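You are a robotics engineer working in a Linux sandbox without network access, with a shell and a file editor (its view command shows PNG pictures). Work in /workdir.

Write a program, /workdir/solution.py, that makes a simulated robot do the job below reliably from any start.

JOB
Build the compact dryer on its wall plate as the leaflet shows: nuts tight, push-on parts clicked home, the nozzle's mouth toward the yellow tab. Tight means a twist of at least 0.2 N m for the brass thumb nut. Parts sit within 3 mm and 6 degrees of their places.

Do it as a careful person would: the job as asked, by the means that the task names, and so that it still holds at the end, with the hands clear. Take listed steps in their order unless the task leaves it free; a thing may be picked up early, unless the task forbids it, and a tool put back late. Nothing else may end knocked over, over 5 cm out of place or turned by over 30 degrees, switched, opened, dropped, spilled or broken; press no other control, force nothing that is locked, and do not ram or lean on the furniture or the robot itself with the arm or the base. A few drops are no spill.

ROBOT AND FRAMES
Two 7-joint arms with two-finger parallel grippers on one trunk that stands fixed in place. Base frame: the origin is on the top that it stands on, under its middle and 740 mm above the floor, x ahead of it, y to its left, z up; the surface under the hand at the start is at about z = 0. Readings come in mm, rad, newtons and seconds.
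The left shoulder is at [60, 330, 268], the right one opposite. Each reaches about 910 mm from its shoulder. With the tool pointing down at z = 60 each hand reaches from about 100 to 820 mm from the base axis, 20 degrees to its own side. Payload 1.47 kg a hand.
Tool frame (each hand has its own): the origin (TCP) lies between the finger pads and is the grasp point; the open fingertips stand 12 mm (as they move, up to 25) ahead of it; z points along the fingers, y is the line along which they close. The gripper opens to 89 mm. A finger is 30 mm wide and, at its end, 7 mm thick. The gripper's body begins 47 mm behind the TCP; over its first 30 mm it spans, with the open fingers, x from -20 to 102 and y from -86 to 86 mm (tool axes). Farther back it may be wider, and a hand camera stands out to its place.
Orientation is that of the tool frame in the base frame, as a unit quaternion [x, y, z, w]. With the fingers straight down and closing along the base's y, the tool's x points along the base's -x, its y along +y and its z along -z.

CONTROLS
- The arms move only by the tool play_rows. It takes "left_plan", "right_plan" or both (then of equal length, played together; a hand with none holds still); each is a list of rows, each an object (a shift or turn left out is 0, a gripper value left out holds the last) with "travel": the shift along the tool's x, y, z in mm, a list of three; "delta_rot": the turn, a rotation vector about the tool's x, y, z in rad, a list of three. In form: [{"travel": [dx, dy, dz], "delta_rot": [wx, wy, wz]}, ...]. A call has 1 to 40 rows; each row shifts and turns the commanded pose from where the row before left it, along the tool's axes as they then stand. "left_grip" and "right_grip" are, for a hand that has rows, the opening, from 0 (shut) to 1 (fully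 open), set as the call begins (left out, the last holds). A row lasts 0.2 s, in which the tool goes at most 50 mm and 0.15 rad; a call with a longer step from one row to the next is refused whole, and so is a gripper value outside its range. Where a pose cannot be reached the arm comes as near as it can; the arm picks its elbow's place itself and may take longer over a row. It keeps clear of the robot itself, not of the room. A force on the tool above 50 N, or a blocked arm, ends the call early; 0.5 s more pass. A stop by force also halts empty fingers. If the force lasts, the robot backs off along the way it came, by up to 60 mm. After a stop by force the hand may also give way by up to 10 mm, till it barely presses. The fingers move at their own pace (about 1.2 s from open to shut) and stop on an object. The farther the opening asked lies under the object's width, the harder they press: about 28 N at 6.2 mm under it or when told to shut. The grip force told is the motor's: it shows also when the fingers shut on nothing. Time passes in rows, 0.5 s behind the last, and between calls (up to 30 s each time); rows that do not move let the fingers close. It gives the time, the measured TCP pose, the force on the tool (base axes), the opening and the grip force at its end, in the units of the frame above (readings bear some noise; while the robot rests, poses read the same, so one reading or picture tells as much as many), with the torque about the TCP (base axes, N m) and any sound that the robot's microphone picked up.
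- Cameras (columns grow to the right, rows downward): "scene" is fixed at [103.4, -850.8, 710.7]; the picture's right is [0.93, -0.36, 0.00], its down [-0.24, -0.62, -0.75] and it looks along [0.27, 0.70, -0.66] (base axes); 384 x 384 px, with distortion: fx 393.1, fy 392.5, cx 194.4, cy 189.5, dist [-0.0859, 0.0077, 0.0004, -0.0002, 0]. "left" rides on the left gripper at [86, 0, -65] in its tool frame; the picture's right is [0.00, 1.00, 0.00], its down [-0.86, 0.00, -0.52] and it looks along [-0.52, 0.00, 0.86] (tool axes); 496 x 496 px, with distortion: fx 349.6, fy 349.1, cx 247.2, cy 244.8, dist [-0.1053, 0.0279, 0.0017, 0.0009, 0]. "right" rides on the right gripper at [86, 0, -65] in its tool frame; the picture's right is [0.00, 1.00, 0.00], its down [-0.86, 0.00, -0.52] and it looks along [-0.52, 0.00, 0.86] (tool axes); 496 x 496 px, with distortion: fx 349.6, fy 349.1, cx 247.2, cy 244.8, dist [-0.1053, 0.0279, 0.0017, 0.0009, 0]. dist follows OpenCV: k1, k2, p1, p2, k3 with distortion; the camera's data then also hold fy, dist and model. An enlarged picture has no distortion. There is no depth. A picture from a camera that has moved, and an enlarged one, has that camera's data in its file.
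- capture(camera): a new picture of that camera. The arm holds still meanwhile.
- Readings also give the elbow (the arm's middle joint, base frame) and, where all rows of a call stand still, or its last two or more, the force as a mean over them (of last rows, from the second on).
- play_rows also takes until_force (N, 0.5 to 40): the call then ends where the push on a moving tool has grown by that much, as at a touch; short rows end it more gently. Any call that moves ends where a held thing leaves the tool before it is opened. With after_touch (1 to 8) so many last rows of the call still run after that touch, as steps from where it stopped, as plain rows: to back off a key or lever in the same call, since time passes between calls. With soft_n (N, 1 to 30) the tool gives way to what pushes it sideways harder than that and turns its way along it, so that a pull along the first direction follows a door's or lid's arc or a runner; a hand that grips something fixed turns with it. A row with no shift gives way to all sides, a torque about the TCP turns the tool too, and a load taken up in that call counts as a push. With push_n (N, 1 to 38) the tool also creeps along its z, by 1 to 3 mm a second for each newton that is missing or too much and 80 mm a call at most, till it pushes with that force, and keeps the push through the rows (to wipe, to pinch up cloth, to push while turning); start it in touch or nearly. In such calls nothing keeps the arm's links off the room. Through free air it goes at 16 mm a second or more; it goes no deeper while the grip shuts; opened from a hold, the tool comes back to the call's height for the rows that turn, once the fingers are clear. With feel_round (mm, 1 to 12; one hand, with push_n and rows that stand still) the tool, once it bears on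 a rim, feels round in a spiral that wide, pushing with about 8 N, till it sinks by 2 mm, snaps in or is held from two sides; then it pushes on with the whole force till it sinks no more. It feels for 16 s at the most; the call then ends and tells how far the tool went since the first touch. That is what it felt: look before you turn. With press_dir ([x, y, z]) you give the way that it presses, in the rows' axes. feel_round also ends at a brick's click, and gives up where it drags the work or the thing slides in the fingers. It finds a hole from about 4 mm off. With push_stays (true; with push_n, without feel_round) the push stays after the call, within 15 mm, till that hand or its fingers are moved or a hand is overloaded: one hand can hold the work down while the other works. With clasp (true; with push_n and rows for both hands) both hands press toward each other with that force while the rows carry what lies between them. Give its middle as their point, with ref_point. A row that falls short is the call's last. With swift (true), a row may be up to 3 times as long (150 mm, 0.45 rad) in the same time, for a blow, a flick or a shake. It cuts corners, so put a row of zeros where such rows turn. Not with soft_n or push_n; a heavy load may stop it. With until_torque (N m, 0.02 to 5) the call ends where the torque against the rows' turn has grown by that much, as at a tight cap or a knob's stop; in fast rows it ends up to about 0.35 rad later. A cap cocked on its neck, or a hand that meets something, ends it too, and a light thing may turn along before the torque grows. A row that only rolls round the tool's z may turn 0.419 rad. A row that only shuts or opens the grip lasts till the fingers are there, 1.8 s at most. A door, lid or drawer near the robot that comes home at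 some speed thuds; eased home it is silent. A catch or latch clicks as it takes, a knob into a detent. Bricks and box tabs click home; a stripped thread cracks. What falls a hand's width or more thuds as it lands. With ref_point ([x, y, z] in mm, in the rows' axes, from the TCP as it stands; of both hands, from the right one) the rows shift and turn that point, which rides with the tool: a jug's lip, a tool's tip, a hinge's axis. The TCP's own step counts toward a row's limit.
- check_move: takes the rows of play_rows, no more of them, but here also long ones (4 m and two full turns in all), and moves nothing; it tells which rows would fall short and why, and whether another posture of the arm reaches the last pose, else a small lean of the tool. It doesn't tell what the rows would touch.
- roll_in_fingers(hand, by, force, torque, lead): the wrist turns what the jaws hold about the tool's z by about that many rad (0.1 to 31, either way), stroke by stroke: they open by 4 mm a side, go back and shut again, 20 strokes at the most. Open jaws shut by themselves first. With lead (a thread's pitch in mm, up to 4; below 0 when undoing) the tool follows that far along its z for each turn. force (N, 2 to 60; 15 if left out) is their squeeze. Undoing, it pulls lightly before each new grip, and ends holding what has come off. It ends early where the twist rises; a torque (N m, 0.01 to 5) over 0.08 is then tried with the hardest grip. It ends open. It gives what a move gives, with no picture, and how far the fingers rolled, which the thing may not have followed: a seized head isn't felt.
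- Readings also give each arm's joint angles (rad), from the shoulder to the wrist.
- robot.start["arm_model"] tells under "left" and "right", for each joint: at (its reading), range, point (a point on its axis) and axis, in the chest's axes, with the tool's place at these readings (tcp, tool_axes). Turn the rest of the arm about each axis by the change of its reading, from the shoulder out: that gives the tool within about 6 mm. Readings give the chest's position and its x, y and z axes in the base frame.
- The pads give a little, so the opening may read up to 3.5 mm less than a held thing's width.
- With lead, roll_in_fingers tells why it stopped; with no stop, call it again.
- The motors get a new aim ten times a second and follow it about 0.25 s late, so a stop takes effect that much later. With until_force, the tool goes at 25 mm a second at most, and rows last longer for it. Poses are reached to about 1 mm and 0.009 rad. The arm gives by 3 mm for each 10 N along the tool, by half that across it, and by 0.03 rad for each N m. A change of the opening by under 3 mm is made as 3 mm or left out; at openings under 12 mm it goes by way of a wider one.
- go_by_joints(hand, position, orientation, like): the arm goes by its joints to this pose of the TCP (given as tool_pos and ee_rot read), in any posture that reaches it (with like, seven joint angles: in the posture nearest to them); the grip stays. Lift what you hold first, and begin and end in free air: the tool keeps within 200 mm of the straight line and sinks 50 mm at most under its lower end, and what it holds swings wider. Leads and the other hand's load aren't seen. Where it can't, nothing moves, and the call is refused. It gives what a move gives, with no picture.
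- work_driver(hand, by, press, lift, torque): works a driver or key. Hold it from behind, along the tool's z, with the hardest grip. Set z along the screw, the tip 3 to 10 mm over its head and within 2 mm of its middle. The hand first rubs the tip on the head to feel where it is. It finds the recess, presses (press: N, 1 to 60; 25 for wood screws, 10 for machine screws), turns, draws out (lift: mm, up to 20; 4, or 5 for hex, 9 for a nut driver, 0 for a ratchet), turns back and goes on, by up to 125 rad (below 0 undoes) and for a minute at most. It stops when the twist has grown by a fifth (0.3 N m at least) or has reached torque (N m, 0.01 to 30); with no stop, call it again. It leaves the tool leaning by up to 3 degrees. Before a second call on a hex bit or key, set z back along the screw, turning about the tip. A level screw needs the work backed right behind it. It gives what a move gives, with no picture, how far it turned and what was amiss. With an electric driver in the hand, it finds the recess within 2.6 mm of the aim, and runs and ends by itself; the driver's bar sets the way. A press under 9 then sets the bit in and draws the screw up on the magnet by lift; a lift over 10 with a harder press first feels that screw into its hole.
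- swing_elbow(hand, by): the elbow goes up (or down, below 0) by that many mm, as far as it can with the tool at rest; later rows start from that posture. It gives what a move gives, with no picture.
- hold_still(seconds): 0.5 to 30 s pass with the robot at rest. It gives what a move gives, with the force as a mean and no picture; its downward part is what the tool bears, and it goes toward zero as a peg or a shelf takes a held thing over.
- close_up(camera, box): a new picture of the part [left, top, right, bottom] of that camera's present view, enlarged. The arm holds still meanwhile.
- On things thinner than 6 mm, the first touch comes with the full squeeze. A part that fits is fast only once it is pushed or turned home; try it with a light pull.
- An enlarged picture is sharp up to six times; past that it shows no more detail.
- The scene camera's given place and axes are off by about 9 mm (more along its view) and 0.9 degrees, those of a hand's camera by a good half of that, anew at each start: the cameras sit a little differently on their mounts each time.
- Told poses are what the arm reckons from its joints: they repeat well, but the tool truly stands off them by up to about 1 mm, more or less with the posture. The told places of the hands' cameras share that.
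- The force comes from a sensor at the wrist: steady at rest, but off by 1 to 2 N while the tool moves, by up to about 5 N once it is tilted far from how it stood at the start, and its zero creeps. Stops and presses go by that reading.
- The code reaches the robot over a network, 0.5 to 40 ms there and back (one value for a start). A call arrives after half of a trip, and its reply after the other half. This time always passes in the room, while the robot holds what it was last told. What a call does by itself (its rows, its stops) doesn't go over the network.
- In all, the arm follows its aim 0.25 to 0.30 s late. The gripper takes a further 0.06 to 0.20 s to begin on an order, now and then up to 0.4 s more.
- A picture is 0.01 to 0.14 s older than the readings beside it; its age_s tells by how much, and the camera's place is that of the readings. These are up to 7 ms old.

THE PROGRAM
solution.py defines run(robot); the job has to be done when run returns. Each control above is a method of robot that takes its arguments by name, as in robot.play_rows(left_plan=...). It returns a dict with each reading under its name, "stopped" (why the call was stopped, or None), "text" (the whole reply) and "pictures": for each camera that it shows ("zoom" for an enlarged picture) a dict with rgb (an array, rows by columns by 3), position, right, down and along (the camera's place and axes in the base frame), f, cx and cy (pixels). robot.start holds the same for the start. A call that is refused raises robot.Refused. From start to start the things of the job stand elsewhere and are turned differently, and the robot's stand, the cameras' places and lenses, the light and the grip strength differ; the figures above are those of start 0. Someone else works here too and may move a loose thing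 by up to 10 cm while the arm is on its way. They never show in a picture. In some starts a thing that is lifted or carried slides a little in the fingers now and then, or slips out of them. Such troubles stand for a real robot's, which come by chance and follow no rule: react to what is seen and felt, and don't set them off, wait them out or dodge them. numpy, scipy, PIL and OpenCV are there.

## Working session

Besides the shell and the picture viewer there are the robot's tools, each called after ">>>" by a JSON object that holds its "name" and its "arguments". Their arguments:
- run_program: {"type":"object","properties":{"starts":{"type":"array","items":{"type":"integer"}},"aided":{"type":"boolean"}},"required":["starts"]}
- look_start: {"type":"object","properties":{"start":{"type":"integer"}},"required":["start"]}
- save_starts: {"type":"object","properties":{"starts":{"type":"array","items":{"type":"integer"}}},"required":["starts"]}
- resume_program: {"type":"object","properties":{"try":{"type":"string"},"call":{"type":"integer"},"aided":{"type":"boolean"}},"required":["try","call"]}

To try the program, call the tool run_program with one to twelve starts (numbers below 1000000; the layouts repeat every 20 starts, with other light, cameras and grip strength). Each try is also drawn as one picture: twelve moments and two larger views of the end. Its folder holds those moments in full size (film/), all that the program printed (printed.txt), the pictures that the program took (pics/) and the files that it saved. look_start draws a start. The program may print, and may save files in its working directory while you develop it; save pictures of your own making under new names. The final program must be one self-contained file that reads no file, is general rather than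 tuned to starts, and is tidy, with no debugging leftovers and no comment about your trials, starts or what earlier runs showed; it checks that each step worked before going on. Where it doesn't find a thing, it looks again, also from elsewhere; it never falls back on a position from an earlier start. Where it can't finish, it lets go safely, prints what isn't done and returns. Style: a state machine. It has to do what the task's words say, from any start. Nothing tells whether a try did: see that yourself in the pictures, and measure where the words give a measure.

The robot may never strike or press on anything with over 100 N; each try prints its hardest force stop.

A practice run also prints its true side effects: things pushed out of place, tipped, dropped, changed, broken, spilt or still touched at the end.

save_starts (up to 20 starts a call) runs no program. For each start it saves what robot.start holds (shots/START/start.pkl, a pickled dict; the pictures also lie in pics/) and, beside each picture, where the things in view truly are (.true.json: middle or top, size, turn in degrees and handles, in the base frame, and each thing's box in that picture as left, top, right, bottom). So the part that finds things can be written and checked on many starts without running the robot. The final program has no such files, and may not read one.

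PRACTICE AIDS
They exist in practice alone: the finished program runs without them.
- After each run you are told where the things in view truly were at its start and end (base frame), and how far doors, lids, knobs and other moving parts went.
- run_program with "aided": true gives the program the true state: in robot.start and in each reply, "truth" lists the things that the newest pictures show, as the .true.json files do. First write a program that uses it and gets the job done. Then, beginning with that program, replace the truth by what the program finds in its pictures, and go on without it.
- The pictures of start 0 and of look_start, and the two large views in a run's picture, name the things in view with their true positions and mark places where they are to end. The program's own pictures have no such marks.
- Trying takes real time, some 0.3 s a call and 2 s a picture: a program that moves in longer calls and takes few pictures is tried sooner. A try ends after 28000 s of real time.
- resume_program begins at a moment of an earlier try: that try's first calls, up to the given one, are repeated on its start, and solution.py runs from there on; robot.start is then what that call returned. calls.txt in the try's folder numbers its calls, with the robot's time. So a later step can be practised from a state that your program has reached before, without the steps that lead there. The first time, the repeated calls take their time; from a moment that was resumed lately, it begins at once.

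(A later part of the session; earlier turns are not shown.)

```bash
cd /workdir; cat src/d_search.py src/e_arm.py src/f_parts.py; cat dev/t_noz2.py
```

```text
# ---------------------------------------------------------------------------
# Finding things: by their colours first, then by their edges
# ---------------------------------------------------------------------------

# Each colour as log(red / green) and log(blue / green), counted from the table's wood.
HUES = {"wood": (0.03, 0.0), "pale": (-0.19, 0.38), "brown": (0.3, -0.06), "orange": (0.72, -0.18), "red": (1.0, 0.28),
        "yellow": (0.0, -0.72), "green": (-1.0, -0.28), "teal": (-1.0, 0.4), "blue": (-0.7, 0.95)}
COLOURS = [*HUES, "dark"]


def best_first(entries):
    """The entries, each a tuple that starts with a score, in falling order of that."""
    return sorted(entries, key=lambda entry: -entry[0])


def wood_colour(view):
    """The mean colour of the table's wood as this camera sees it."""
    rgb = cv2.blur(view.rgb, (5, 5)).reshape(-1, 3).astype(float)
    return np.median(rgb[(rgb[:, 0] > 1.05 * rgb[:, 1]) & (rgb[:, 1] > 1.15 * rgb[:, 2]) & (rgb[:, 1] > 40)], axis=0)


@functools.lru_cache(maxsize=4)
def colour_map(view):
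    """For each pixel, the index of its colour in COLOURS."""
    light = np.log((cv2.GaussianBlur(view.rgb.astype(np.float32), (0, 0), 0.8) + 2) / np.float32(view.wood + 2))
    hue = light[..., ::2] - light[..., 1:2]
    labels = np.argmin([np.square(hue - np.float32(mark)).sum(2) for mark in HUES.values()], axis=0)
    brightest = light.max(2)
    labels[(brightest < -1.4) | (labels == COLOURS.index("pale")) & (brightest < -0.5)] = COLOURS.index("dark")
    return labels


def coloured(labels, colours):
    return np.isin(labels, [COLOURS.index(colour) for colour in colours])


def silhouette(view, things, margin=0):
    """The pixels that the things cover, and so many more round them."""
    mask = np.zeros(view.size[::-1], np.uint8)
    for shape, pose in things:
        for solid in shape.solids:
            local = place(invert(view.pose) @ pose, solid.corners)
            if local[:, 2].max() > 5:
                local[:, 2] = local[:, 2].clip(5)
                outline = cv2.convexHull(view.pixels(local).clip(-9000, 9000).round().astype(np.int32))
                cv2.fillConvexPoly(mask, outline, 1)
    return cv2.distanceTransform(1 - mask, cv2.DIST_L2, 3) <= margin


class Spot:
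    """A patch of a picture that isn't bare table: its middle, the widest disc (mm) that fits in, and its colours."""

    def __init__(self, view, labels, unknown, core, depth):
        rows, columns = np.nonzero(core)
        self.pixel = np.array([columns.mean(), rows.mean()])
        self.girth = 2 * depth * place(invert(view.pose), view.on_level(self.pixel, 20))[2] / view.focal
        away = cv2.distanceTransform(np.uint8(~core), cv2.DIST_L2, 3) / depth
        self.patch, around = away < 0.8, (away > 1.3) & (away < 1.8)
        self.stands_alone = unknown[around].sum() < 0.3 * around.sum()
        self.shares = np.bincount(labels[self.patch], minlength=len(COLOURS)) / self.patch.sum()

    def share(self, colours):
        return sum(self.shares[COLOURS.index(colour)] for colour in colours)


def spots(view, labels, known):
    """The patches that neither the table nor the known things account for, widest first."""
    mask = cv2.morphologyEx(np.uint8(labels > 0), cv2.MORPH_CLOSE, np.ones((3, 3)))
    holes = ndimage.label(mask == 0)[0]
    mask[np.bincount(holes.ravel())[holes] < 400] = 1
    mask[silhouette(view, [*known, *view.blockers], 5) | (view.rgb.max(2) == 0)] = 0
    found, unknown = [], mask.copy()
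    while len(found) < 60:
        depth = cv2.distanceTransform(np.pad(mask, 1), cv2.DIST_L2, 5)[1:-1, 1:-1]
        if depth.max() < 4:
            break
        cores = ndimage.label(depth > 0.8 * depth.max())[0]
        found.append(Spot(view, labels, unknown, cores == cores.flat[depth.argmax()], depth.max()))
        mask[cv2.dilate(np.uint8(found[-1].patch), np.ones((5, 5))) > 0] = 0
    return found


def colour_agreement(view, tint, shape, pose):
    """The share of a thing's outline that the mask tint fills, less half that share of its surroundings."""
    sighted = ~silhouette(view, view.blockers[:1], 3)
    thing, per_mm = (shape, pose), view.focal / np.linalg.norm(view.eye - pose[:3, 3])
    inside = silhouette(view, [thing]) & sighted
    around = silhouette(view, [thing], 7 * per_mm) & ~silhouette(view, [thing, *view.blockers], 2 * per_mm)
    return tint[inside].sum() / max(inside.sum(), 60) - 0.5 * tint[around].sum() / max(around.sum(), 1)


def edge_layer(along):
    """Which of eight directions lies across each of these directions of the picture."""
    return (np.arctan2(-along[:, 0], along[:, 1]) * 8 / np.pi).round().astype(int) % 8


@functools.lru_cache(maxsize=6)
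def score_maps(view, step):
    """The picture shrunk by step: for each of eight directions, what an edge point across it scores.

    If the view has a tint (a mask of the colours looked for), the edges of known things count for nothing, and two
    more maps tell what a point within the outline and a point just outside it score.
    """
    size = np.ceil(view.size / step).astype(int)
    grid = np.dstack(np.meshgrid(np.arange(size[0]), np.arange(size[1]))) * step
    down, right = np.gradient(sample(view.tone(step), grid), axis=(0, 1))
    slopes = np.array([np.linalg.norm(right * np.cos(angle) + down * np.sin(angle), axis=2)
                       for angle in np.arange(8) * np.pi / 8])
    maps = np.tanh((2 * (slopes - 0.7 * np.roll(slopes, 4, axis=0)) - Match.FAINT).clip(0) / Match.CLEAR) - 0.3
    if view.tint is None:
        return maps
    known = np.zeros(maps.shape, bool)
    for shape, pose in view.blockers[1:]:
        match = Match(view, shape, pose, 1.0)
        columns, rows = (match.targets / step).round().astype(int).clip(0, size - 1).T
        known[edge_layer(match.normals[:, ::-1] * (-1, 1)), rows, columns] = True
    maps[ndimage.maximum_filter(known, 3, mode="wrap") & (maps > 0)] = 0
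    tint = sample(cv2.blur(np.float32(view.tint), (int(step + 0.5),) * 2), grid)
    return np.concatenate([maps, [1.5 * (tint - 1), -0.7 * tint]])


def outline_samples(pixels, margin):
    """Pixels well inside the outline of the given ones, and as many just outside it."""
    rays = circle(1, 0)[:, :2]
    middle = (pixels.min(0) + pixels.max(0)) / 2
    rim = pixels[((pixels - middle) @ rays.T).argmax(0)]
    rim = (rim + np.roll(rim, 2, axis=0)) / 2
    return (np.vstack([middle + share * (rim - middle) for share in (0.4, 0.85)]),
            np.vstack([rim + widths * margin * np.roll(rays, 1, axis=0) for widths in (1, 2)]))


def scan(shape, view, poses, grain, spread):
    """Slide each pose over the table, in steps of grain up to spread; returns (score, best pose) for each."""
    step = max(1.0, round(8 * grain * view.focal / np.linalg.norm(view.eye - poses[0][:3, 3])) / 8)
    reach = int(spread / grain) + 1
    maps = np.pad(score_maps(view, step), ((0, 0), (reach + 1, reach + 1), (reach + 1, reach + 1)))
    windows = np.lib.stride_tricks.sliding_window_view(maps, (2 * reach + 1,) * 2, axis=(1, 2))
    results = []
    for pose in poses:
        eye = place(invert(pose), view.eye)
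        points, tangents = shape.edges(eye)
        some = slice(None, None, len(points) // 260 + 1)
        shown = ~shape.hides(points[some], eye)
        world = place(pose, points[some][shown])
        pixels = view.project(world)
        layer = edge_layer(view.project(world + 0.1 * tangents[some][shown] @ pose[:3, :3].T) - pixels)
        if view.tint is not None:
            inner, outer = outline_samples(pixels, 3 * step)
            pixels, layer = np.vstack([pixels, inner, outer]), np.r_[layer, [8] * len(inner), [9] * len(outer)]
        inside = view.contains(pixels)
        columns, rows = (pixels[inside] / step).round().astype(int).T + 1
        score = windows[layer[inside], rows, columns].sum(0)
        best = np.array(np.unravel_index(score.argmax(), score.shape))[::-1]
        middle = world.mean(0)
        moved = view.on_level(view.project(middle) + (best - reach) * step, middle[2]) - middle
        results.append((score.max(), shift(*moved) @ pose))
    return results


def track(shape, views, pose, spread=5.0, doubt=ON_TABLE):
    """Find again a thing that has shifted by up to spread from this pose. Returns its pose and its agreement."""
    pose = scan(shape, views[0], [pose], 0.8, spread)[0][1]
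    return fit(shape, views, pose, doubt, (2.5, 1.6, 1.2, 0.8))


def settle(shape, views, found, doubt):
    """Improve on a fit (a pose and its agreement) that may have caught on the wrong ones of close edges."""
    for step in circle(1.3, 0, count=6):
        other = fit(shape, views, shift(*step) @ found[0], doubt, (1.1, 0.9, 0.8))
        found = max(found, other, key=lambda entry: entry[1])
    return found


def locate(shape, views, rests, middle, spread=None, tries=5):
    """The resting pose near the middle (a point on the table) that the pictures bear out best, and how well.

    rests lists the ways in which the thing can rest, each with the turn after which it looks the same again.
    """
    grain = max(0.7, np.ptp(shape.corners(), axis=0).max() / 56)
    poses = [shift(*middle) @ turn(Z, yaw) @ rest for rest, period in rests for yaw in range(0, period, 5)]
    chosen = []
    for _, pose in best_first(scan(shape, views[0], poses, grain, spread or 18 * grain)):
        if len(chosen) < tries and all(gap(pose, other)[1] > 14 for other in chosen):
            chosen.append(pose)
    fits = [track(shape, views, fit(shape, views, pose, reaches=grain * np.array([2.5, 1.8, 1.2]))[0], 2 * grain)
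            for pose in chosen]
    return max(fits, key=lambda entry: evidence(shape, views, entry[0]))


def all_turns(period):
    """A fair spread of the ways in which a thing can be turned, if it looks the same after period about its axis."""
    spins = period // 16 or 1
    count = min(2500 // spins, 800)
    return [turn(Z, 137.5 * index) @ turn(Y, np.degrees(np.arccos(1 - (2 * index + 1) / count))) @ turn(Z, yaw)
            for index in range(count) for yaw in np.arange(spins) * period / spins]


def sunk(points, things):
    """Which of the points lie within the table or one of the things."""
    inside = points[:, 2] < -1.5
    for shape, pose in things:
        local = place(invert(pose), points)
        for solid in shape.solids:
            inside |= solid.encloses(local, 1.5)
    return inside


def locate_anyhow(part, views, middles, spread):
    """The likeliest pose of a part, turned any way and within spread of one of the middles, and its merit.

    The first picture gives the line of sight and the turn, the others how far along that line it is.
    """
    shape, centre, things = part.shape, part.centre, views[0].blockers[1:]
    eye, grain, guesses = views[0].eye, max(1.2, part.size / 40), []
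    for middle in middles:
        poses = [shift(*middle) @ axes @ shift(*-centre) for axes in all_turns(part.period)]
        for score, pose in best_first(scan(shape, views[0], poses, grain, spread))[:150]:
            there = place(pose, centre)
            guesses.append((score, shift(*there) @ tipping(middle - eye, there - eye) @ shift(*-there) @ pose))
    chosen, ranked = [], []
    most, most_at_one_place = (50, 25) if spread > 50 else (140, 140)
    for score, pose in best_first(guesses):
        near = [other for _, other in chosen if np.linalg.norm(place(pose - other, centre)) < 12]
        if len(chosen) < most and len(near) < most_at_one_place and all(gap(pose, other)[1] > 10 for other in near):
            chosen.append((score, pose))
    for score, pose in chosen:
        poses = [shift(*depth * unit(place(pose, centre) - eye)) @ pose for depth in np.arange(-36, 37, 2 * grain)]
        scores = sum(np.array([entry[0] for entry in scan(shape, view, poses, grain, grain / 2)]) for view in views[1:])
        samples = part.skin[::len(part.skin) // 25 + 1]
        buried = sunk(np.vstack([place(at, samples) for at in poses]), things).reshape(len(poses), -1).mean(1)
        scores -= 200 * buried
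        ranked.append((score + scores.max(), poses[scores.argmax()]))

    def refined(guess, reaches):
        pose, agreed = fit(shape, views, guess, ANYHOW, grain * np.array(reaches))
        tinted = np.mean([colour_agreement(view, view.tint, shape, pose) for view in views])
        return agreed + 0.3 * tinted - 2 * sunk(place(pose, part.skin), things).mean(), pose

    rated = best_first(refined(guess, (3, 2.2, 1.6, 1.1, 0.8, 0.6)) for _, guess in best_first(ranked)[:most // 3])
    rated += [refined(shift(z=rise) @ pose, (1.6, 1.1, 0.8, 0.6)) for _, pose in rated[:3] for rise in (-5, -2.5, 2.5)]
    return best_first(rated)[0][::-1]


def evidence(shape, views, pose):
    """The edge points borne out, less a price for each that should show."""
    return sum((Match(view, shape, pose, 0.8).support() - 0.4).sum() for view in views)


def calibrate(shape, views, pose):
    """Find how a hand's camera sits on its mount from views of one fixed thing that lies near this pose.

    Returns the thing's pose and the camera's offset from its told place; the views are corrected.
    """
    doubt = np.r_[ON_TABLE, 4, 4, 7, 0.012, 0.012, 0.012, np.tile([0.3] * 3 + [0.001] * 3, len(views))]
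    values = np.zeros(len(doubt))

    def arrange(v):
        mount = nudge(np.eye(4), v[6:12])
        for view, wobble in zip(views, v[12:].reshape(-1, 6)):
            view.pose = nudge(view.told @ mount, wobble)
        return nudge(pose, v[:6]), mount

    def misses(v):
        placed = arrange(v)[0]
        return np.concatenate([match.misses(placed) for match in matches])

    matches = []
    for view in views:
        guesses = [shift(*depth * view.pose[:3, 2]) @ pose @ turn(Z, yaw)
                   for depth in range(-24, 25, 4) for yaw in (-1, 0, 1)]
        ranked = best_first(scan(shape, view, guesses, 1.0, 28))
        fits = [fit(shape, [view], guess, ANYHOW, (2.5, 2, 1.5, 1.2, 0.8)) for _, guess in ranked[:3]]
        matches.append(Match(view, shape, max(fits, key=lambda entry: entry[1])[0], 1.0))
    for span in (100, 20, 6):
        for match in matches:
            match.span = span
        values = solve(misses, matches, values, doubt, rounds=2)
    for reach in (1.5, 1.0, 0.8):
        matches = [Match(view, shape, arrange(values)[0], reach) for view in views]
        values = solve(misses, matches, values, doubt, rounds=2)
    return arrange(values)

# ---------------------------------------------------------------------------
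# The arms, and the room that they move in
# ---------------------------------------------------------------------------

DOWN = frame(axes=np.diag([-1.0, 1.0, -1.0]))
CAMERA = frame((86.4, 0, -64.3), np.array([[0, 1, 0], [-0.856, 0, -0.517], [-0.517, 0, 0.856]]).T)
CAMERA_LEAN = 31.1
FULL_OPENING = 89.0
OPEN_TABLE = 340.0  # the x, midway between the trunk and the leaflet, toward which routes swerve
LOW_LEVELS = (62, 35, 95, 130)
ALL_LEVELS = (*LOW_LEVELS, 170, 220, 280, 350)
< truncated lines 295-631 >
...0.97 * (pixels - self.lens.centre)
            side = float(np.clip(np.ptp(pixels, axis=0).max(), 84, self.lens.size.min() - 1))
            corner = ((pixels.min(0) + pixels.max(0) - side) / 2).clip(0, self.lens.size - 1 - side)
            box = [int(value) for value in (*corner, *(corner + side))]
            picture = self.robot.close_up(camera=self.side, box=box)["pictures"]["zoom"]
        return View(picture, self.mount, [(gripper(int(round(self.width)))[0], self.pose), *blockers], self.wood)


def viewpoint(target, distance, slant, facing):
    """The tool's pose from which its camera looks at the target, slant off the vertical, toward that heading."""
    axes = turn(Z, facing) @ turn(Y, CAMERA_LEAN - slant) @ DOWN
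    return shift(*(np.asarray(target) - (axes @ CAMERA @ shift(z=distance))[:3, 3])) @ axes


# ---------------------------------------------------------------------------
# The parts in the leaflet's order, and the ways of holding them
# ---------------------------------------------------------------------------

ROUND = 15
FINGER_HALF_WIDTH = 15.0
# Degrees of belief that a part is where a picture seems to show it.
DOUBTFUL, PLAUSIBLE, CERTAIN = 0.5, 0.68, 0.83
# How far a fit may shift along, and turn about, each axis (mm and rad).
IN_HAND = np.array([3, 0.3, 0.15, 0.002, 0.01, 0.03])
SLIPPED = np.array([4, 0.5, 4, 0.01, 0.2, 0.1])
NEARBY = np.array([2, 2, 1, 0.001, 0.001, 0.02])
ASKEW = np.array([2, 2, 1.5, 0.04, 0.04, 0.04])
SEATED = np.array([0.7, 0.7, 2, 0.01, 0.01, 0.03])
# Headings along which the fingers may close, the part's width there, and the height and x of the fingertips' middle.
Hold = collections.namedtuple("Hold", "ways width height x", defaults=[0])


class Thing:
    """Something on the table, with its pose as last seen (None while that is unknown)."""

    def __init__(self, name, shape):
        self.name, self.shape = name, shape
        self.pose, self.last_seen = None, None
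        corners = shape.corners()
        self.centre, self.size = (corners.min(0) + corners.max(0)) / 2, np.ptp(corners, axis=0).max()

    def middle(self):
        return place(self.pose, self.centre)


class Assembly(Thing):
    """The wall plate with all that is fitted on it."""

    def take_in(self, part):
        if part.hides_plate:
            board, self.shape = self.shape.solids[:2], Shape()
            self.shape.solids = board
        self.shape.include(part.shape, part.seat)


class Part(Thing):
    """A part of the dryer.

    looks:  its colours (the first one tells it apart), the width of the widest disc that fits in its outline, and
            the share of its edges that a picture usually shows
    period: the turn about its own axis after which it looks the same
    holds:  how the fingers may hold it for putting it in its place; spare_holds only serve to move it about
    seat:   what it goes on, its place on that, and how far above that place it first meets anything
    click:  for a push-on part, the height of the face that takes the push
    thread: for a nut, how far it has to run down its stud
    shiny:  it mirrors the table when seen from the side, so that its colours needn't show
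    """

    def __init__(self, name, shape, looks, period, holds, seat, click=None, thread=0.0, shiny=False, spare_holds=()):
        super().__init__(name, shape)
        (self.colours, self.girth, self.clarity), self.period = looks, period
        self.holds, self.spare_holds = [Hold(*hold) for hold in holds], [Hold(*hold) for hold in spare_holds]
        base, spot, self.entry = seat
        self.seat = shift(*spot) if base is None else base.seat @ shift(*spot)
        self.skin, self.fine_skin = skin(shape, 6.0), skin(shape, 2.5)
        hull = ConvexHull(shape.corners())
        self.levers, self.facets = self.fine_skin.mean(0) - hull.points[hull.vertices], -hull.equations[:, :3]
        self.falls = {}
        self.click, self.thread, self.shiny, self.hides_plate = click, thread, shiny, self.girth > 150
        tilts = [(np.eye(4), period)] + [(turn(X, 90), 360), (turn(Y, 90), 360)][:{ROUND: 1, 180: 2, 360: 0}[period]]
        tilts += [] if self.hides_plate else [(turn(X, 180), period)]
        self.rests = [(self.resting(tilt), 5 if turns == ROUND else turns) for tilt, turns in tilts]
        self.fitted, self.fast, self.surety = False, False, 1.0

    def resting(self, tilt):
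        corners = place(tilt, self.shape.corners())
        return shift(*-(corners.min(0) + corners.max(0))[:2] / 2, -corners[:, 2].min()) @ tilt

    def settled(self, up):
        """The direction in the part that points up once it has come to rest, if this one does as it is let go."""
        round_about = spin(Z * np.radians(heading(up) - ROUND / 2 if self.period == ROUND else 0))
        up = up @ round_about
        key = tuple(up.round(2))
        if key not in self.falls:
            for _ in range(120):
                lever = self.levers[(self.levers @ up).argmax()]
                up = unit(up - 0.03 * unit(lever - (lever @ up) * up))
            self.falls[key] = self.facets[(self.facets @ up).argmax()]
        return round_about @ self.falls[key]

    def nearest_rest(self, pose):
        """The pose in which it comes to rest on the table from this one."""
        rest = self.resting(tipping(pose[:3, :3] @ self.settled(pose[2, :3]), Z) @ frame(axes=pose[:3, :3]))
        return shift(*place(pose - rest, self.centre) * (1, 1, 0)) @ rest

    def at_rest(self, pose):
        distance, angle = gap(pose, self.nearest_rest(pose))
        return distance < 3 and angle < 4

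    def nearest_alike(self, pose, other):
        """Of the poses in which the part looks as it does in the first, the one nearest to the other."""
        if self.period == ROUND:
            return pose @ turn(Z, heading((invert(pose) @ other)[:3, 0]))
        return min((pose @ turn(Z, yaw) for yaw in range(0, 360, self.period)), key=lambda alike: gap(alike, other)[1])

    def squared_up(self, seen, planned, width):
        """Its pose in the tool's frame once the pads have shut on it, from that pose as seen before and as planned."""
        on_round = self.period == 360 and not any(len(hold.ways) == 1 and hold.width == width for hold in self.holds)
        slack = [Y, planned[:3, 2]] if on_round else [Y]
        turned = sum(axis * (axis @ rotvec_of(seen @ invert(planned))) for axis in slack)
        pinch = place(invert(planned), 15 * Z)
        held = frame(axes=spin(turned)) @ planned
        return shift(*place(seen, pinch) * (1, 0, 1) - place(held, pinch)) @ held

    def belief(self, view, pose, agreed):
        """How well the picture bears out that the part is at this pose, its edges agreeing that well; 1 is usual."""
        tinted = colour_agreement(view, coloured(colour_map(view), self.colours), self.shape, pose)
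        tinted = max(tinted, 0.7 * self.shiny)
        log("shows", self.name, agreed / self.clarity + 0.3 * (tinted - 0.7), agreed, tinted, place(pose, self.centre), pose[2, 2])  #DEV
        return agreed / self.clarity + 0.3 * (tinted - 0.7)

    def in_fingers(self, view, tool, held):
        """Its pose in the fingers of a tool, from a picture and that pose as last known, and its edges' agreement."""
        shape, start, axes = self.shape, tool @ held, tool[:3, :3]
        firm, agreed = fit(shape, [view], start, IN_HAND, (3, 2, 1.2, 0.8, 0.6), axes)
        pads, rolls = tool @ shift(z=12), range(-10, 11, 2) if self.period == 360 else [0]
        slides = [pads @ shift(z=z) @ turn(Y, tilt) @ turn(Z, roll) @ invert(pads) @ start
                  for z in range(-4, 17, 2) for tilt in range(-21, 22, 3) for roll in rolls]
        guesses = [start] + [slide for _, slide in best_first(scan(shape, view, slides, 0.8, 7))[:16]]
        loose, better = max((fit(shape, [view], guess, SLIPPED, (3, 2, 1.2, 0.8, 0.6), axes) for guess in guesses),
                            key=lambda entry: evidence(shape, [view], entry[0]))
        for tag, p, a in (("firm", firm, agreed), ("loose", loose, better)):  #DEV
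            log("hold", tag, a, (invert(tool) @ p)[:3, 3] - held[:3, 3], np.degrees(rotvec_of(invert(tool) @ p @ invert(held))))  #DEV
        distance, angle = gap(firm, loose)
        if better > agreed + 0.08 and (distance > 2 or angle > 2):
            log("SLIPPED")  #DEV
            return invert(tool) @ loose, better
        return invert(tool) @ firm, agreed

    @staticmethod
    def top_grips(holds):
        """The tool's poses in the part's frame for these holds, each with the width between the pads."""
        return [(shift(x, 0, height + fingertip(width)) @ turn(Z, way + side) @ DOWN, width)
                for ways, width, height, x in holds for way in ways for side in (0, 180)]

    def pinches(self, up):
        """Lines along which the fingers can close on the part while up (in its axes) points up.

        Each comes with the directions in the part that may point up once it is put down.
        """
        level = X if self.period == 180 or abs(up[2]) > 0.999 else unit(np.cross(Z, up))
        for way in range(0, 360, 90 if self.period == 180 else 15):
            across = spin(Z * np.radians(way)) @ level
            yield across, [Z, np.cross(Z, across), np.cross(across, Z), -Z]
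        if self.period < 360:
            for across in (Z, -Z):
                yield across, [X, Y, -X, -Y] if self.period == 180 else [np.cross(level, Z)]

    def grip(self, across, along, ups, aside, short):
        """A grip across the part and its width there, or None unless the pads would bear on it right opposite.

        It is as deep as the table allows with each of ups (in the part's axes) pointing up, or so much short of that.
        """
        axes = np.array([np.cross(across, along), across, along]).T
        tip = self.centre * Z + 10 * along + aside * axes[:, 0]
        for up in ups:
            lowest = tip @ up - FINGER_HALF_WIDTH * abs(axes[:, 0] @ up) - (self.skin @ up).min()
            tip = tip + max(0.0, 3.0 - lowest) * unit(up - (up @ across) * across)
        tip = tip - short * along
        local = (self.fine_skin - tip) @ axes
        in_line = local[np.abs(local[:, 0]) < FINGER_HALF_WIDTH]
        padded = in_line[in_line[:, 2] < -2]
        if len(padded) < 20 or local[:, 2].min() < -62:
            return None
        low, high = padded[:, 1].min(), padded[:, 1].max()
        if not np.ptp(in_line[:, 1]) - 0.5 < high - low < FULL_OPENING - 10:
            return None
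        touched = [padded[np.abs(padded[:, 1] - side) < 0.6, ::2] for side in (low, high)]
        if np.linalg.norm(touched[0][:, None] - touched[1], axis=2).min() > 3:
            return None
        return frame(tip, axes) @ shift(0, (low + high) / 2, -fingertip(high - low)), high - low


def dryer_parts():
    """The parts in the order in which they are fitted."""
    along_x, along_y, every_way = (90,), (0,), range(0, 180, 15)
    fuse = Part("fuse carrier", fuse_shape(), (["red"], 26, 0.9), 180,
                [(along_x, 26, 15), (along_y, 14, 15)], (None, (-50, 62, PLATE_TOP), 12), click=32)
    terminal = Part("terminal block", terminal_shape(), (["green"], 28, 0.85), 180,
                    [(along_x, 16, 13), (along_y, 32, 13)], (None, (-60, -60, PLATE_TOP), 10), click=28)
    timer = Part("timer", timer_shape(), (["blue"], 36, 0.82), 180,
                 [(along_x, 36, 22), (along_y, 28, 22)], (None, (48, -68, PLATE_TOP), 12), click=42)
    motor = Part("motor", motor_shape(), (["pale", "dark", "brown"], 46, 0.78), ROUND,
                 [(every_way, 46, 19.5)], (None, (36, 22, PLATE_TOP), 16))
    capacitor = Part("capacitor", capacitor_shape(), (["pale", "dark"], 27, 0.82), ROUND,
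                     [(every_way, 27, 30)], (None, (-12, -66, PLATE_TOP), 18))
    fan = Part("fan", fan_shape(), (["orange", "red", "brown"], 56, 0.72), ROUND,
               [(every_way, 56, 4)], (motor, (0, 0, 38), 15), click=15.6)
    housing = Part("fan housing", housing_shape(), (["dark", "pale"], 68, 0.7), 360,
                   [(every_way, 41, 48), ((45, 55, 65), 69, 22)], (None, (36, 22, POST_TOP - 42.4), 40))
    nuts = [Part("thumb nut", nut_shape(), (["yellow"], 25, 0.85), ROUND,
                 [(every_way, 24.8, 8)], (None, (*stud, POST_TOP + 3.5), 12), thread=6.2) for stud in STUDS]
    heater = Part("heater", heater_shape(), (["brown", "pale", "dark"], 40, 0.75), ROUND,
                  [(every_way, 40, 55)], (None, (-48, 0, PLATE_TOP), 14), click=78)
    air_filter = Part("air filter", filter_shape(), (["yellow"], 53, 0.72), ROUND,
                      [(every_way, 53, 4)], (housing, (0, 0, 46), 15), click=18)
    cover = Part("cover", cover_shape(), (["pale"], 175, 0.68), 360, [((80, 90, 100), 46, 99, COLLAR[0])],
                 (None, (0, 0, PLATE_TOP), 88), click=COVER_TOP)
    button = Part("button cap", button_shape(), (["teal"], 28, 0.82), ROUND,
                  [(every_way, 28, 10)], (cover, (*BEZEL, 98), 8), click=18.4)
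    nozzle = Part("nozzle", nozzle_shape(), (["pale", "dark"], 46, 0.58), 360,
                  [(along_x, 64.3, 12, -5.1)], (cover, (*COLLAR, COVER_TOP), 16), click=42, shiny=True,
                  spare_holds=[(range(-30, 31, 10), 54, 12)])
    return [fuse, terminal, timer, motor, capacitor, fan, housing, *nuts, heater, air_filter, cover, button, nozzle]
exec(open('/workdir/dev/t_noz.py').read().split("if __name__")[0])
t0=time.time(); ups=[]
for i in range(300):
    z=1-(2*i+1)/300; a=np.radians(137.5*i); u=part.settled(np.array([np.sqrt(1-z*z)*np.cos(a),np.sqrt(1-z*z)*np.sin(a),z]))
    for e in ups:
        if e[0]@u>0.995: e[1]+=1; break
    else: ups.append([u,1])
for u,n in ups: print(np.round(u,2),n,round(place(part.resting(tipping(u,Z)),part.centre)[2],1))
print(time.time()-t0)
rests=[(part.resting(tipping(u,Z)),360) for u,n in ups]
ims=[]
for k in 'bef':
    vs,mid=load(k); t0=time.time()
    for r in rests:
        pose,ag=locate(part.shape,vs,[r],mid*(1,1,0),tries=3)
        print(k,np.round(pose[2,:3],2),np.round(place(pose,part.centre),1),'z',np.round(pose[:3,2],2),f'ag {ag:.2f} tint {np.mean([colour_agreement(v,v.tint,part.shape,pose) for v in vs]):.2f} ev {evidence(part.shape,vs,pose):.0f}')
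    print(time.time()-t0)
# cover in 169
P2='/workdir/runs/048_start169/pics/'
cov=job.parts[-3]; heat=job.parts[-5]
for f in ('086_left','498_left','482_left','534_right'):
    d=json.load(open(P2+f+'.json')); d['rgb']=cv2.imread(P2+f+'.png')[:,:,::-1].copy(); v=View(d)
    im=d['rgb'][:,:,::-1].copy()
    for c in place(shift(482,283,0)@turn(Z,130),np.vstack([rectangle(175,195,z) for z in np.linspace(0,96,12)])):
        p=v.project(c[None])[0]
        if np.all(np.abs(p)<2000): cv2.circle(im,tuple(int(x) for x in p),3,(255,0,255),-1)
    p=v.project(np.array([[480,83,20.]]))[0]; cv2.circle(im,tuple(int(x) for x in p),4,(0,255,0),-1)
    ims.append(im)
cv2.imwrite('/workdir/pics/a.png',np.vstack([np.hstack(ims[:2]),np.hstack(ims[2:])]))
```

```bash
cd /workdir; sed -n 288,392p src/h_job.py
```

```text
                log("leaflet", agreed, place(pose, leaflet.centre), heading(pose[:3, 0]))  #DEV
                show("leaf", view, [(leaflet.shape, pose)])  #DEV
                if agreed > 0.6:
                    leaflet.pose = pose
                    break
        return self.calibrate_cameras

    def calibrate_cameras(self):
        """Find how each hand's camera sits on its mount, from a few views of the plate."""
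        middle = place(self.plate.pose, (0, 0, 20))
        around = place(self.plate.pose, brick((-108, 108), (-108, 108), (0, 30)))
        for arm in sorted(self.uncalibrated, key=lambda arm: arm is not self.arm):
            views, room = [], self.room()
            for roll, slant, distance in CALIBRATION_VIEWS:
                facing = heading(middle[:2] - arm.chain.base) + 180 + roll
                if len(views) < 5 and self.travel(arm, viewpoint(middle, distance, slant, facing), room):
                    views.append(arm.look(around))
                    if arm.wood is None:
                        self.overview()
            if len(views) < 3:
                raise Setback(f"the {arm.side} hand can't see the plate from enough sides")
            pose, mount = calibrate(self.plate.shape, views, self.plate.pose)
            log("calibrated", arm.side, [round(agreement(self.plate.shape, [view], pose), 2) for view in views], pose[:3, 3], heading(pose[:3, 0]), mount[:3, 3], np.degrees(rotvec_of(mount)))  #DEV
            if min(agreement(self.plate.shape, [view], pose) for view in views) < 0.4:
                self.plate_seen_by = None
                raise Setback("the views of the plate don't agree")
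            self.plate.pose, arm.mount = pose, mount
            self.uncalibrated.remove(arm)
        return self.survey

    def survey(self):
        """Look over the table till every part is found: first where a lost one was last seen, then everywhere."""
        if self.plate_seen_by is None:
            return self.find_plate
        if self.uncalibrated:
            return self.calibrate_cameras
        last_seen = [part.last_seen[:2] for part in self.missing() if part.last_seen is not None]
        nearest_first = sorted(SURVEY_SPOTS[:4], key=lambda spot: -spot[1] * self.arm.chain.base[1])
        slant, roll = (0, 0) if self.patience > PATIENCE - 8 else (15, 60 - 40 * (self.patience % 4))
        strictly, hunted = bool(last_seen) or self.patience < PATIENCE - 1, []
        for spot in last_seen + nearest_first + SURVEY_SPOTS[4:]:
            sought = self.missing(CERTAIN if tuple(spot) in nearest_first else 0)
            if sought and self.visit((*spot, 0), SURVEY_HEIGHT, slant, (roll, 0, 60, -60, 120, -120)):
                for part, target, spread in [*self.look_for_parts(strictly), *self.hiding_places()]:
                    again = any(other is part and np.linalg.norm(target - there) < 30 for other, there in hunted)
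                    if strictly and part.pose is None and not again and len(hunted) < 8:
                        hunted.append((part, target))
                        self.hunt(part, target, spread)
        for part in self.parts:
            part.surety = 1.0
        if self.patience == PATIENCE: log("missing", [part.name for part in self.missing()]); checkpoint(self)  #DEV
        return self.choose

    # -- taking a part

    def choose(self):
        """Bring a hand over the next part of the leaflet, or over a part that is in the way of that one."""
        self.transfer, self.patience = None, self.patience - 1
        due, *later = [part for part in self.parts if not part.fitted] or [None]
        if due is None or self.patience < 0:
            return self.finish
        self.part = due
        if due.pose is None:
            raise Setback(f"the {due.name} was not found")
        near = sorted((np.linalg.norm(place(part.pose, part.skin) - due.middle(), axis=1).min(), index)
                      for index, part in enumerate(later) if part.pose is not None)
        for part in [due] + [later[index] for distance, index in near if distance < NEAR]:
            planner = Planner(self.arms, part, self.plate.pose @ due.seat, self.room(part), self.free_spots(part))
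            transfers = planner.transfers() if part is due else planner.clearings(due.middle())
            for transfer in itertools.islice(transfers, 60):
                if self.approach(transfer, planner.room):
                    self.part, self.transfer = part, transfer
                    self.failed_picks.append((transfer.arm, part.pose @ transfer.grip))
                    log("transfer", part.name, transfer.arm.side, transfer.final, transfer.width, transfer.opening, "pick", transfer.arm.chain.describe(part.pose @ transfer.grip), "put", transfer.arm.chain.describe(transfer.goal @ transfer.grip), transfer.goal[:3, 3])  #DEV
                    return self.inspect
        worth_repeating = self.failed_picks and self.patience > PATIENCE / 2
        self.failed_picks.clear()
        return self.choose if worth_repeating else self.reach_into_corner

    def reach_into_corner(self):
        """Where no grip is to be had, bring the shut fingers over the part; so they may come nearer to the robot."""
        part = self.part
        planner = Planner(self.arms, part, None, self.room(part), self.free_spots(part))
        for arm in sorted(self.arms, key=lambda arm: np.linalg.norm(part.middle()[:2] - arm.chain.base)):
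            width = arm.width
            arm.grip(0)
            for _, tool, way in planner.drags(arm)[:100]:
                if self.travel(arm, tool @ shift(z=-HOVER), self.room(), then=[[tool], [shift(*way) @ tool]]):
                    log("drag", arm.side, arm.chain.describe(tool), way)  #DEV
                    self.stroke = tool, way
                    return self.drag
            arm.grip(width)
        self.lose_sight()
        raise Setback(f"no hand reaches the {part.name}")

    def drag(self):
        """Press lightly on the part's top and draw it into the open."""
        arm, (tool, way) = self.arm, self.stroke
        self.lose_sight()
        arm.move(tool @ shift(z=-10))
        if arm.feel(20 * tool[:3, 2], 3, stride=1.5):
            arm.move(shift(z=-1.5) @ arm.aim)
            arm.feel(way, 15)
            self.part.last_seen += way / 2
        return self.back_off
```

```bash
cd /workdir; sed -n 140,361p src/e_arm.py; cat dev/t_noz.py; cat dev/final.sh
```

```text
def rows_through(start, poses):
    rows = []
    for pose in poses:
        step = invert(start) @ pose
        rows.append({"travel": step[:3, 3].tolist(), "delta_rot": rotvec_of(step).tolist()})
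        start = pose
    return rows


def straight(start, goal, stride=30.0):
    distance, angle = gap(start, goal)
    count = int(max(distance / stride, angle / 7)) + 1
    return [between(start, goal, (index + 1) / count) for index in range(count)]


class Arm:
    """One arm with its gripper and camera."""

    def __init__(self, robot, side):
        self.robot, self.side = robot, side
        self.chain = Chain(robot.start["arm_model"][side], np.array(robot.start["chest position"]))
        self.mount, self.wood, self.parked = np.eye(4), None, False
        self.lens = View(robot.start["pictures"][side])
        self.heard_snap, self.fell_short = False, False
        self.read(robot.start)

    def read(self, reply):
        side = self.side
        self.pose = frame(reply[f"{side}_tool_pos"], Rotation.from_quat(reply[f"{side}_ee_rot"]).as_matrix())
        self.joints = np.array(reply[f"{side}_joint angles"])
        self.force = np.array(reply[f"{side}_wrist_force"])
        self.width, self.elbow = reply[f"{side}_gripper_width"], np.array(reply[f"{side}_elbow"])
        self.stopped, self.text = reply["stopped"] or "", reply["text"]
        self.heard_snap |= "snap" in str(reply.get("heard"))
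        self.aim = self.pose

    def call(self, control, **arguments):
        try:
            self.read(getattr(self.robot, control)(**arguments))
        except self.robot.Refused as refusal:
            raise Setback(f"{control} was refused: {refusal}") from refusal

    def play(self, rows, width=None, **options):
        if width is not None:
            options[f"{self.side}_grip"] = float(np.clip(width / FULL_OPENING, 0, 1))
        for first in range(0, len(rows), 40):
            self.call("play_rows", **{f"{self.side}_plan": rows[first:first + 40]}, **options)
            if self.stopped:
                break

    def follow(self, poses, **options):
        """Go through the poses in free air; anything that stops the arm is a setback.

        Rows count from the commanded pose, which isn't told: aim is a running estimate of it.
        """
        goal = poses[-1]
        for _ in range(2):
            self.play(rows_through(self.aim, poses), **options)
            miss = gap(self.pose, goal)[0]
            if self.stopped or miss > 20:
                break
            if miss < 2:
                log("  miss", (self.pose - goal)[:3, 3], np.degrees(rotvec_of(self.pose @ invert(goal))))  #DEV
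                self.aim = between(goal, self.pose, 0.25)
                return
            poses = straight(self.pose, goal)
        if self.stopped:
            raise Setback(f"the {self.side} arm did not get there: {self.stopped}")
        if miss > 5:
            self.fell_short = True
            raise Cornered(f"the {self.side} arm fell short")

    def move(self, goal, stride=30.0, **options):
        self.follow(straight(self.aim, goal, stride), **options)

    def feel(self, way, force, stride=4.0):
        """Shift by way (base axes) until something pushes back with that force; tells whether it did."""
        start, way = self.aim, np.asarray(way, float)
        self.play(rows_through(start, straight(start, shift(*way) @ start, stride)), until_force=force)
        share = (self.pose - start)[:3, 3] @ way / (way @ way) if self.stopped else 1
        self.aim = shift(*share * way) @ start
        return bool(self.stopped)

    def wiggle(self, radius, push):
        """Go once round a small level circle while pushing along the tool, and end where the work lets it rest."""
        middle = self.aim
        ring = [shift(*point) @ middle for point in circle(radius, 0, count=6 + int(5 * radius))]
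        self.play(rows_through(middle, [middle, *ring, ring[0], middle, middle]), push_n=push)
        self.aim = shift(z=(self.pose - middle)[2, 3]) @ middle

    def grip(self, width):
        aim = self.aim
        self.play([{}, {}], width)
        self.aim = aim

    def can_follow(self, legs):
        """The robot's own word on whether it gets through these lists of poses and keeps clear of itself."""
        shares = (1 - np.cos(np.linspace(0, np.pi, 19))) / 2
        poses = [leg[index] for leg in legs for index in np.unique(np.round(shares * (len(leg) - 1)).astype(int))]
        try:
            return "short" not in self.robot.check_move(**{f"{self.side}_plan": rows_through(self.pose, poses)})["text"]
        except self.robot.Refused:
            return False

    def arc(self, start, goal):
        """Poses from start to goal round the arm's base, the wrist rolling the way that its joint allows."""
        first, last = self.chain.describe(start), self.chain.describe(goal)
        distance = abs(np.radians(last[0] - first[0])) * max(first[1], last[1]) + np.linalg.norm((last - first)[1:3])
        angle = abs(last[0] - first[0] + last[3] - first[3]) + np.degrees(np.linalg.norm((last - first)[4:]))
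        count = int(max(distance / 35, angle / 7)) + 1
        while True:
            poses = [self.chain.compose(terms) for terms in np.linspace(first, last, count + 1)]
            if all(gap(a, b)[1] < 8 for a, b in zip(poses, poses[1:])):
                return poses[1:]
            count += 1 + count // 5

    def hull(self, width=None, load=()):
        """Points all over the gripper at this opening, and over its load, in the tool's frame."""
        return np.vstack([gripper(int(round(self.width if width is None else width)))[1], np.reshape(load, (-1, 3))])

    def route(self, start, goal, room, width=None, load=(), levels=ALL_LEVELS):
        """A low way to the goal on which the hand and its load keep clear of the room: up, across, down. Else None."""
        hull, sag = self.hull(width, load), SLIDE - 8 if len(load) else 0
        ends = [min(12, room.clearance(place(pose, hull))) for pose in (start, goal)]
        if not ends[1]:
            return None
        for level, detour in itertools.product(levels, (0, 60, 130)):
            above = [shift(z=max(0, level - place(pose, hull)[:, 2].min())) @ pose for pose in (start, goal)]
            inward = [shift(x=np.clip(OPEN_TABLE - pose[0, 3], -detour, detour)) @ pose for pose in above]
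            legs = [(straight(start, above[0]), ends[0], 0), (straight(above[0], inward[0]), max(2, ends[0]), 0),
                    (self.arc(*inward), 12 if gap(*inward)[0] > 40 else min(12, max(2, min(ends))), sag),
                    (straight(inward[1], above[1]) + straight(above[1], goal), ends[1], 0)]
            if all(not margin or room.clear(place(between(a, b, share), hull) - lower * Z, margin)
                   for poses, margin, lower in legs for a, b in zip(poses[:1] + poses, poses) for share in (0.5, 1)):
                poses = [pose for leg, _, _ in legs for pose in leg]
                if self.reaches(poses, room):
                    return [b for a, b in zip([start] + poses, poses) if max(gap(a, b)) > 0.05] or [goal]
        return None

    def reaches(self, poses, room):
        """Whether the arm gets through the poses with its forearm clear, and without whipping its wrist round."""
        joints = self.chain.posture(poses[0])
        if joints is None:
            return False
        for pose in poses:
            before, joints = joints, self.chain.inverse(pose, joints)
            if joints is None or abs(joints[4] - before[4]) > 0.45 or not room.clear(self.chain.links(joints), 12):
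                return False
        return True

    def raise_elbow(self):
        """Swing the elbow back up if it has drifted to the side."""
        joints = self.chain.posture(self.pose)
        if joints is not None:
            sag = self.chain.forward(joints)[1][3, 2] - self.elbow[2]
            if sag > 60:
                self.call("swing_elbow", hand=self.side, by=float(sag))

    def travel(self, poses, then=()):
        """Follow a route if the arm can, and if it can go on through the legs then; tells whether it went."""
        if poses is None or not self.can_follow([poses, *then]):
            return False
        self.parked = False
        leaning = any(pose[2, 2] > -0.8 for pose in poses)
        for leg in np.array_split(poses, len(poses) // (7 if leaning else 15) + 1):
            self.follow(list(leg))
            self.raise_elbow()
        return True

    def rise(self, height):
        """Go straight up toward that height, as far as the arm gets."""
        if self.pose[2, 3] < height:
            self.play(rows_through(self.pose, straight(self.pose, shift(z=height - self.pose[2, 3]) @ self.pose)))

    def sidestep(self, room, load=()):
        """Take one step out of a corner, as nearly up and toward the open table as can be. Tells whether it did."""
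        hull, home = self.hull(load=load), unit(np.r_[(OPEN_TABLE, self.chain.base[1] / 2) - self.pose[:2, 3], 0])
        ways = [Z, -self.pose[:3, 2], *unit(circle(1, 1, count=12)), *unit(circle(1, 0.1, count=12))]
        for way in sorted(ways, key=lambda way: -way @ (home + Z)):
            poses = straight(self.pose, shift(*50 * way) @ self.pose, 10)
            if all(room.clear(place(pose, hull), 2) for pose in poses[1:]) and self.can_follow([poses]):
                self.play(rows_through(self.pose, poses))
                return True
        return False

    def unwind(self):
        """Rise into free air, and go aside by the joints, into the usual posture."""
        self.rise(300)
        if self.pose[2, 3] < 220:
            raise Cornered(f"the {self.side} hand can't rise")
        aside = self.chain.aside
        self.call("go_by_joints", hand=self.side, position=aside[:3, 3].tolist(),
                  orientation=Rotation.from_matrix(aside[:3, :3]).as_quat().tolist(),
                  like=self.chain.posture(aside).tolist())
        self.parked, self.fell_short = True, False

    def cramped(self):
        """Whether the wrist has turned over, or the arm has just failed to get somewhere."""
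        return abs(self.joints[4]) > 2 or self.fell_short

    def look(self, points=None, blockers=()):
        """A picture, enlarged to hold the given points if there are any."""
        if points is None:
            picture = self.robot.capture(camera=self.side)["pictures"][self.side]
        else:
            self.lens.pose = self.pose @ CAMERA @ self.mount
            pixels = self.lens.project(points)
            pixels = self.lens.centre + 0.97 * (pixels - self.lens.centre)
            side = float(np.clip(np.ptp(pixels, axis=0).max(), 84, self.lens.size.min() - 1))
            corner = ((pixels.min(0) + pixels.max(0) - side) / 2).clip(0, self.lens.size - 1 - side)
            box = [int(value) for value in (*corner, *(corner + side))]
            picture = self.robot.close_up(camera=self.side, box=box)["pictures"]["zoom"]
        return View(picture, self.mount, [(gripper(int(round(self.width)))[0], self.pose), *blockers], self.wood)


def viewpoint(target, distance, slant, facing):
    """The tool's pose from which its camera looks at the target, slant off the vertical, toward that heading."""
    axes = turn(Z, facing) @ turn(Y, CAMERA_LEAN - slant) @ DOWN
    return shift(*(np.asarray(target) - (axes @ CAMERA @ shift(z=distance))[:3, 3])) @ axes

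exec(open('/workdir/dev/data.py').read())
import time, json, glob
def log(*a): pass
class R:
    Refused=KeyError
    def __init__(s): s.start=ld('/workdir/shots/0/start.pkl')
P='/workdir/runs/048_start173/pics/'
def pic(n):
    d=json.load(open(P+f'{n:03d}_zoom.json')); d['rgb']=cv2.imread(P+f'{n:03d}_zoom.png')[:,:,::-1].copy(); return d
def told(d): return frame(d['position'],np.array([d['right'],d['down'],d['along']]).T)
def view(n,mount,wood=None):
    d=pic(n); return View(d,mount,[(gripper(88)[0],told(d)@invert(CAMERA))],wood)
job=Job(R()); part=job.parts[-1]
if not os.path.exists('/workdir/dev/m173.pkl'):
    zs=sorted(int(os.path.basename(f).split('_')[0]) for f in glob.glob(P+'*_zoom.json'))[:10]; print(zs)
    M=[]
    for grp in (zs[:5],zs[5:]):
        vs=[view(n,np.eye(4)) for n in grp]; pose,m=calibrate(job.plate.shape,vs,shift(365,190,0)); M.append(m)
        print([round(agreement(job.plate.shape,[v],pose),2) for v in vs],pose[:3,3])
    W=[]
    for s in ('left','right'):
        f=sorted(glob.glob(P+f'*_{s}.json'))[1]; d=json.load(open(f)); d['rgb']=cv2.imread(f[:-4]+'png')[:,:,::-1].copy(); W.append(wood_colour(View(d)))
    pickle.dump((M,W),open('/workdir/dev/m173.pkl','wb'))
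M,W=ld('/workdir/dev/m173.pkl')
SETS={'a':(0,(821,826,830)),'b':(0,(973,978,982)),'c':(0,(1127,1132,1136)),'d':(0,(1441,1445,1449)),'e':(1,(1559,1564,1568)),'f':(1,(1825,1829,1833)),'g':(1,(1973,1977,1981)),'h':(1,(2153,2157,2161)),'i':(1,(1676,1681,1685))}
def load(k):
    a,ns=SETS[k]; vs=[view(n,M[a],W[a]) for n in ns]
    mid=vs[0].on_level(vs[0].size/2,25)
    return [v.searched_for(coloured(colour_map(v),part.colours),[]) for v in vs],mid
if __name__=='__main__':
  for k in sys.argv[1:]:
    vs,mid=load(k); t0=time.time(); pose,merit=locate_anyhow(part,vs,[mid],CLOSE_HUNT)
    print(k,f'merit {merit:.2f}',np.round(place(pose,part.centre),1),'z',np.round(pose[:3,2],2),'x',np.round(pose[:3,0],2),'rest',part.at_rest(pose),'agreed',[round(agreement(part.shape,[v],pose),2) for v in vs],'tint',[round(colour_agreement(v,v.tint,part.shape,pose),2) for v in vs],f'{time.time()-t0:.0f}s',flush=True)
    pickle.dump(pose,open(f'/workdir/dev/noz_{k}.pkl','wb'))
#!/bin/bash
# final build -> solution.py
cd /workdir; cat src/[a-y]*.py | grep -v '#DEV$' > solution.py; python3 -m py_compile solution.py && python3 -m pyflakes solution.py 2>/dev/null; awk 'length>120{print FILENAME": "FNR": "length}' solution.py | wc -l
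```

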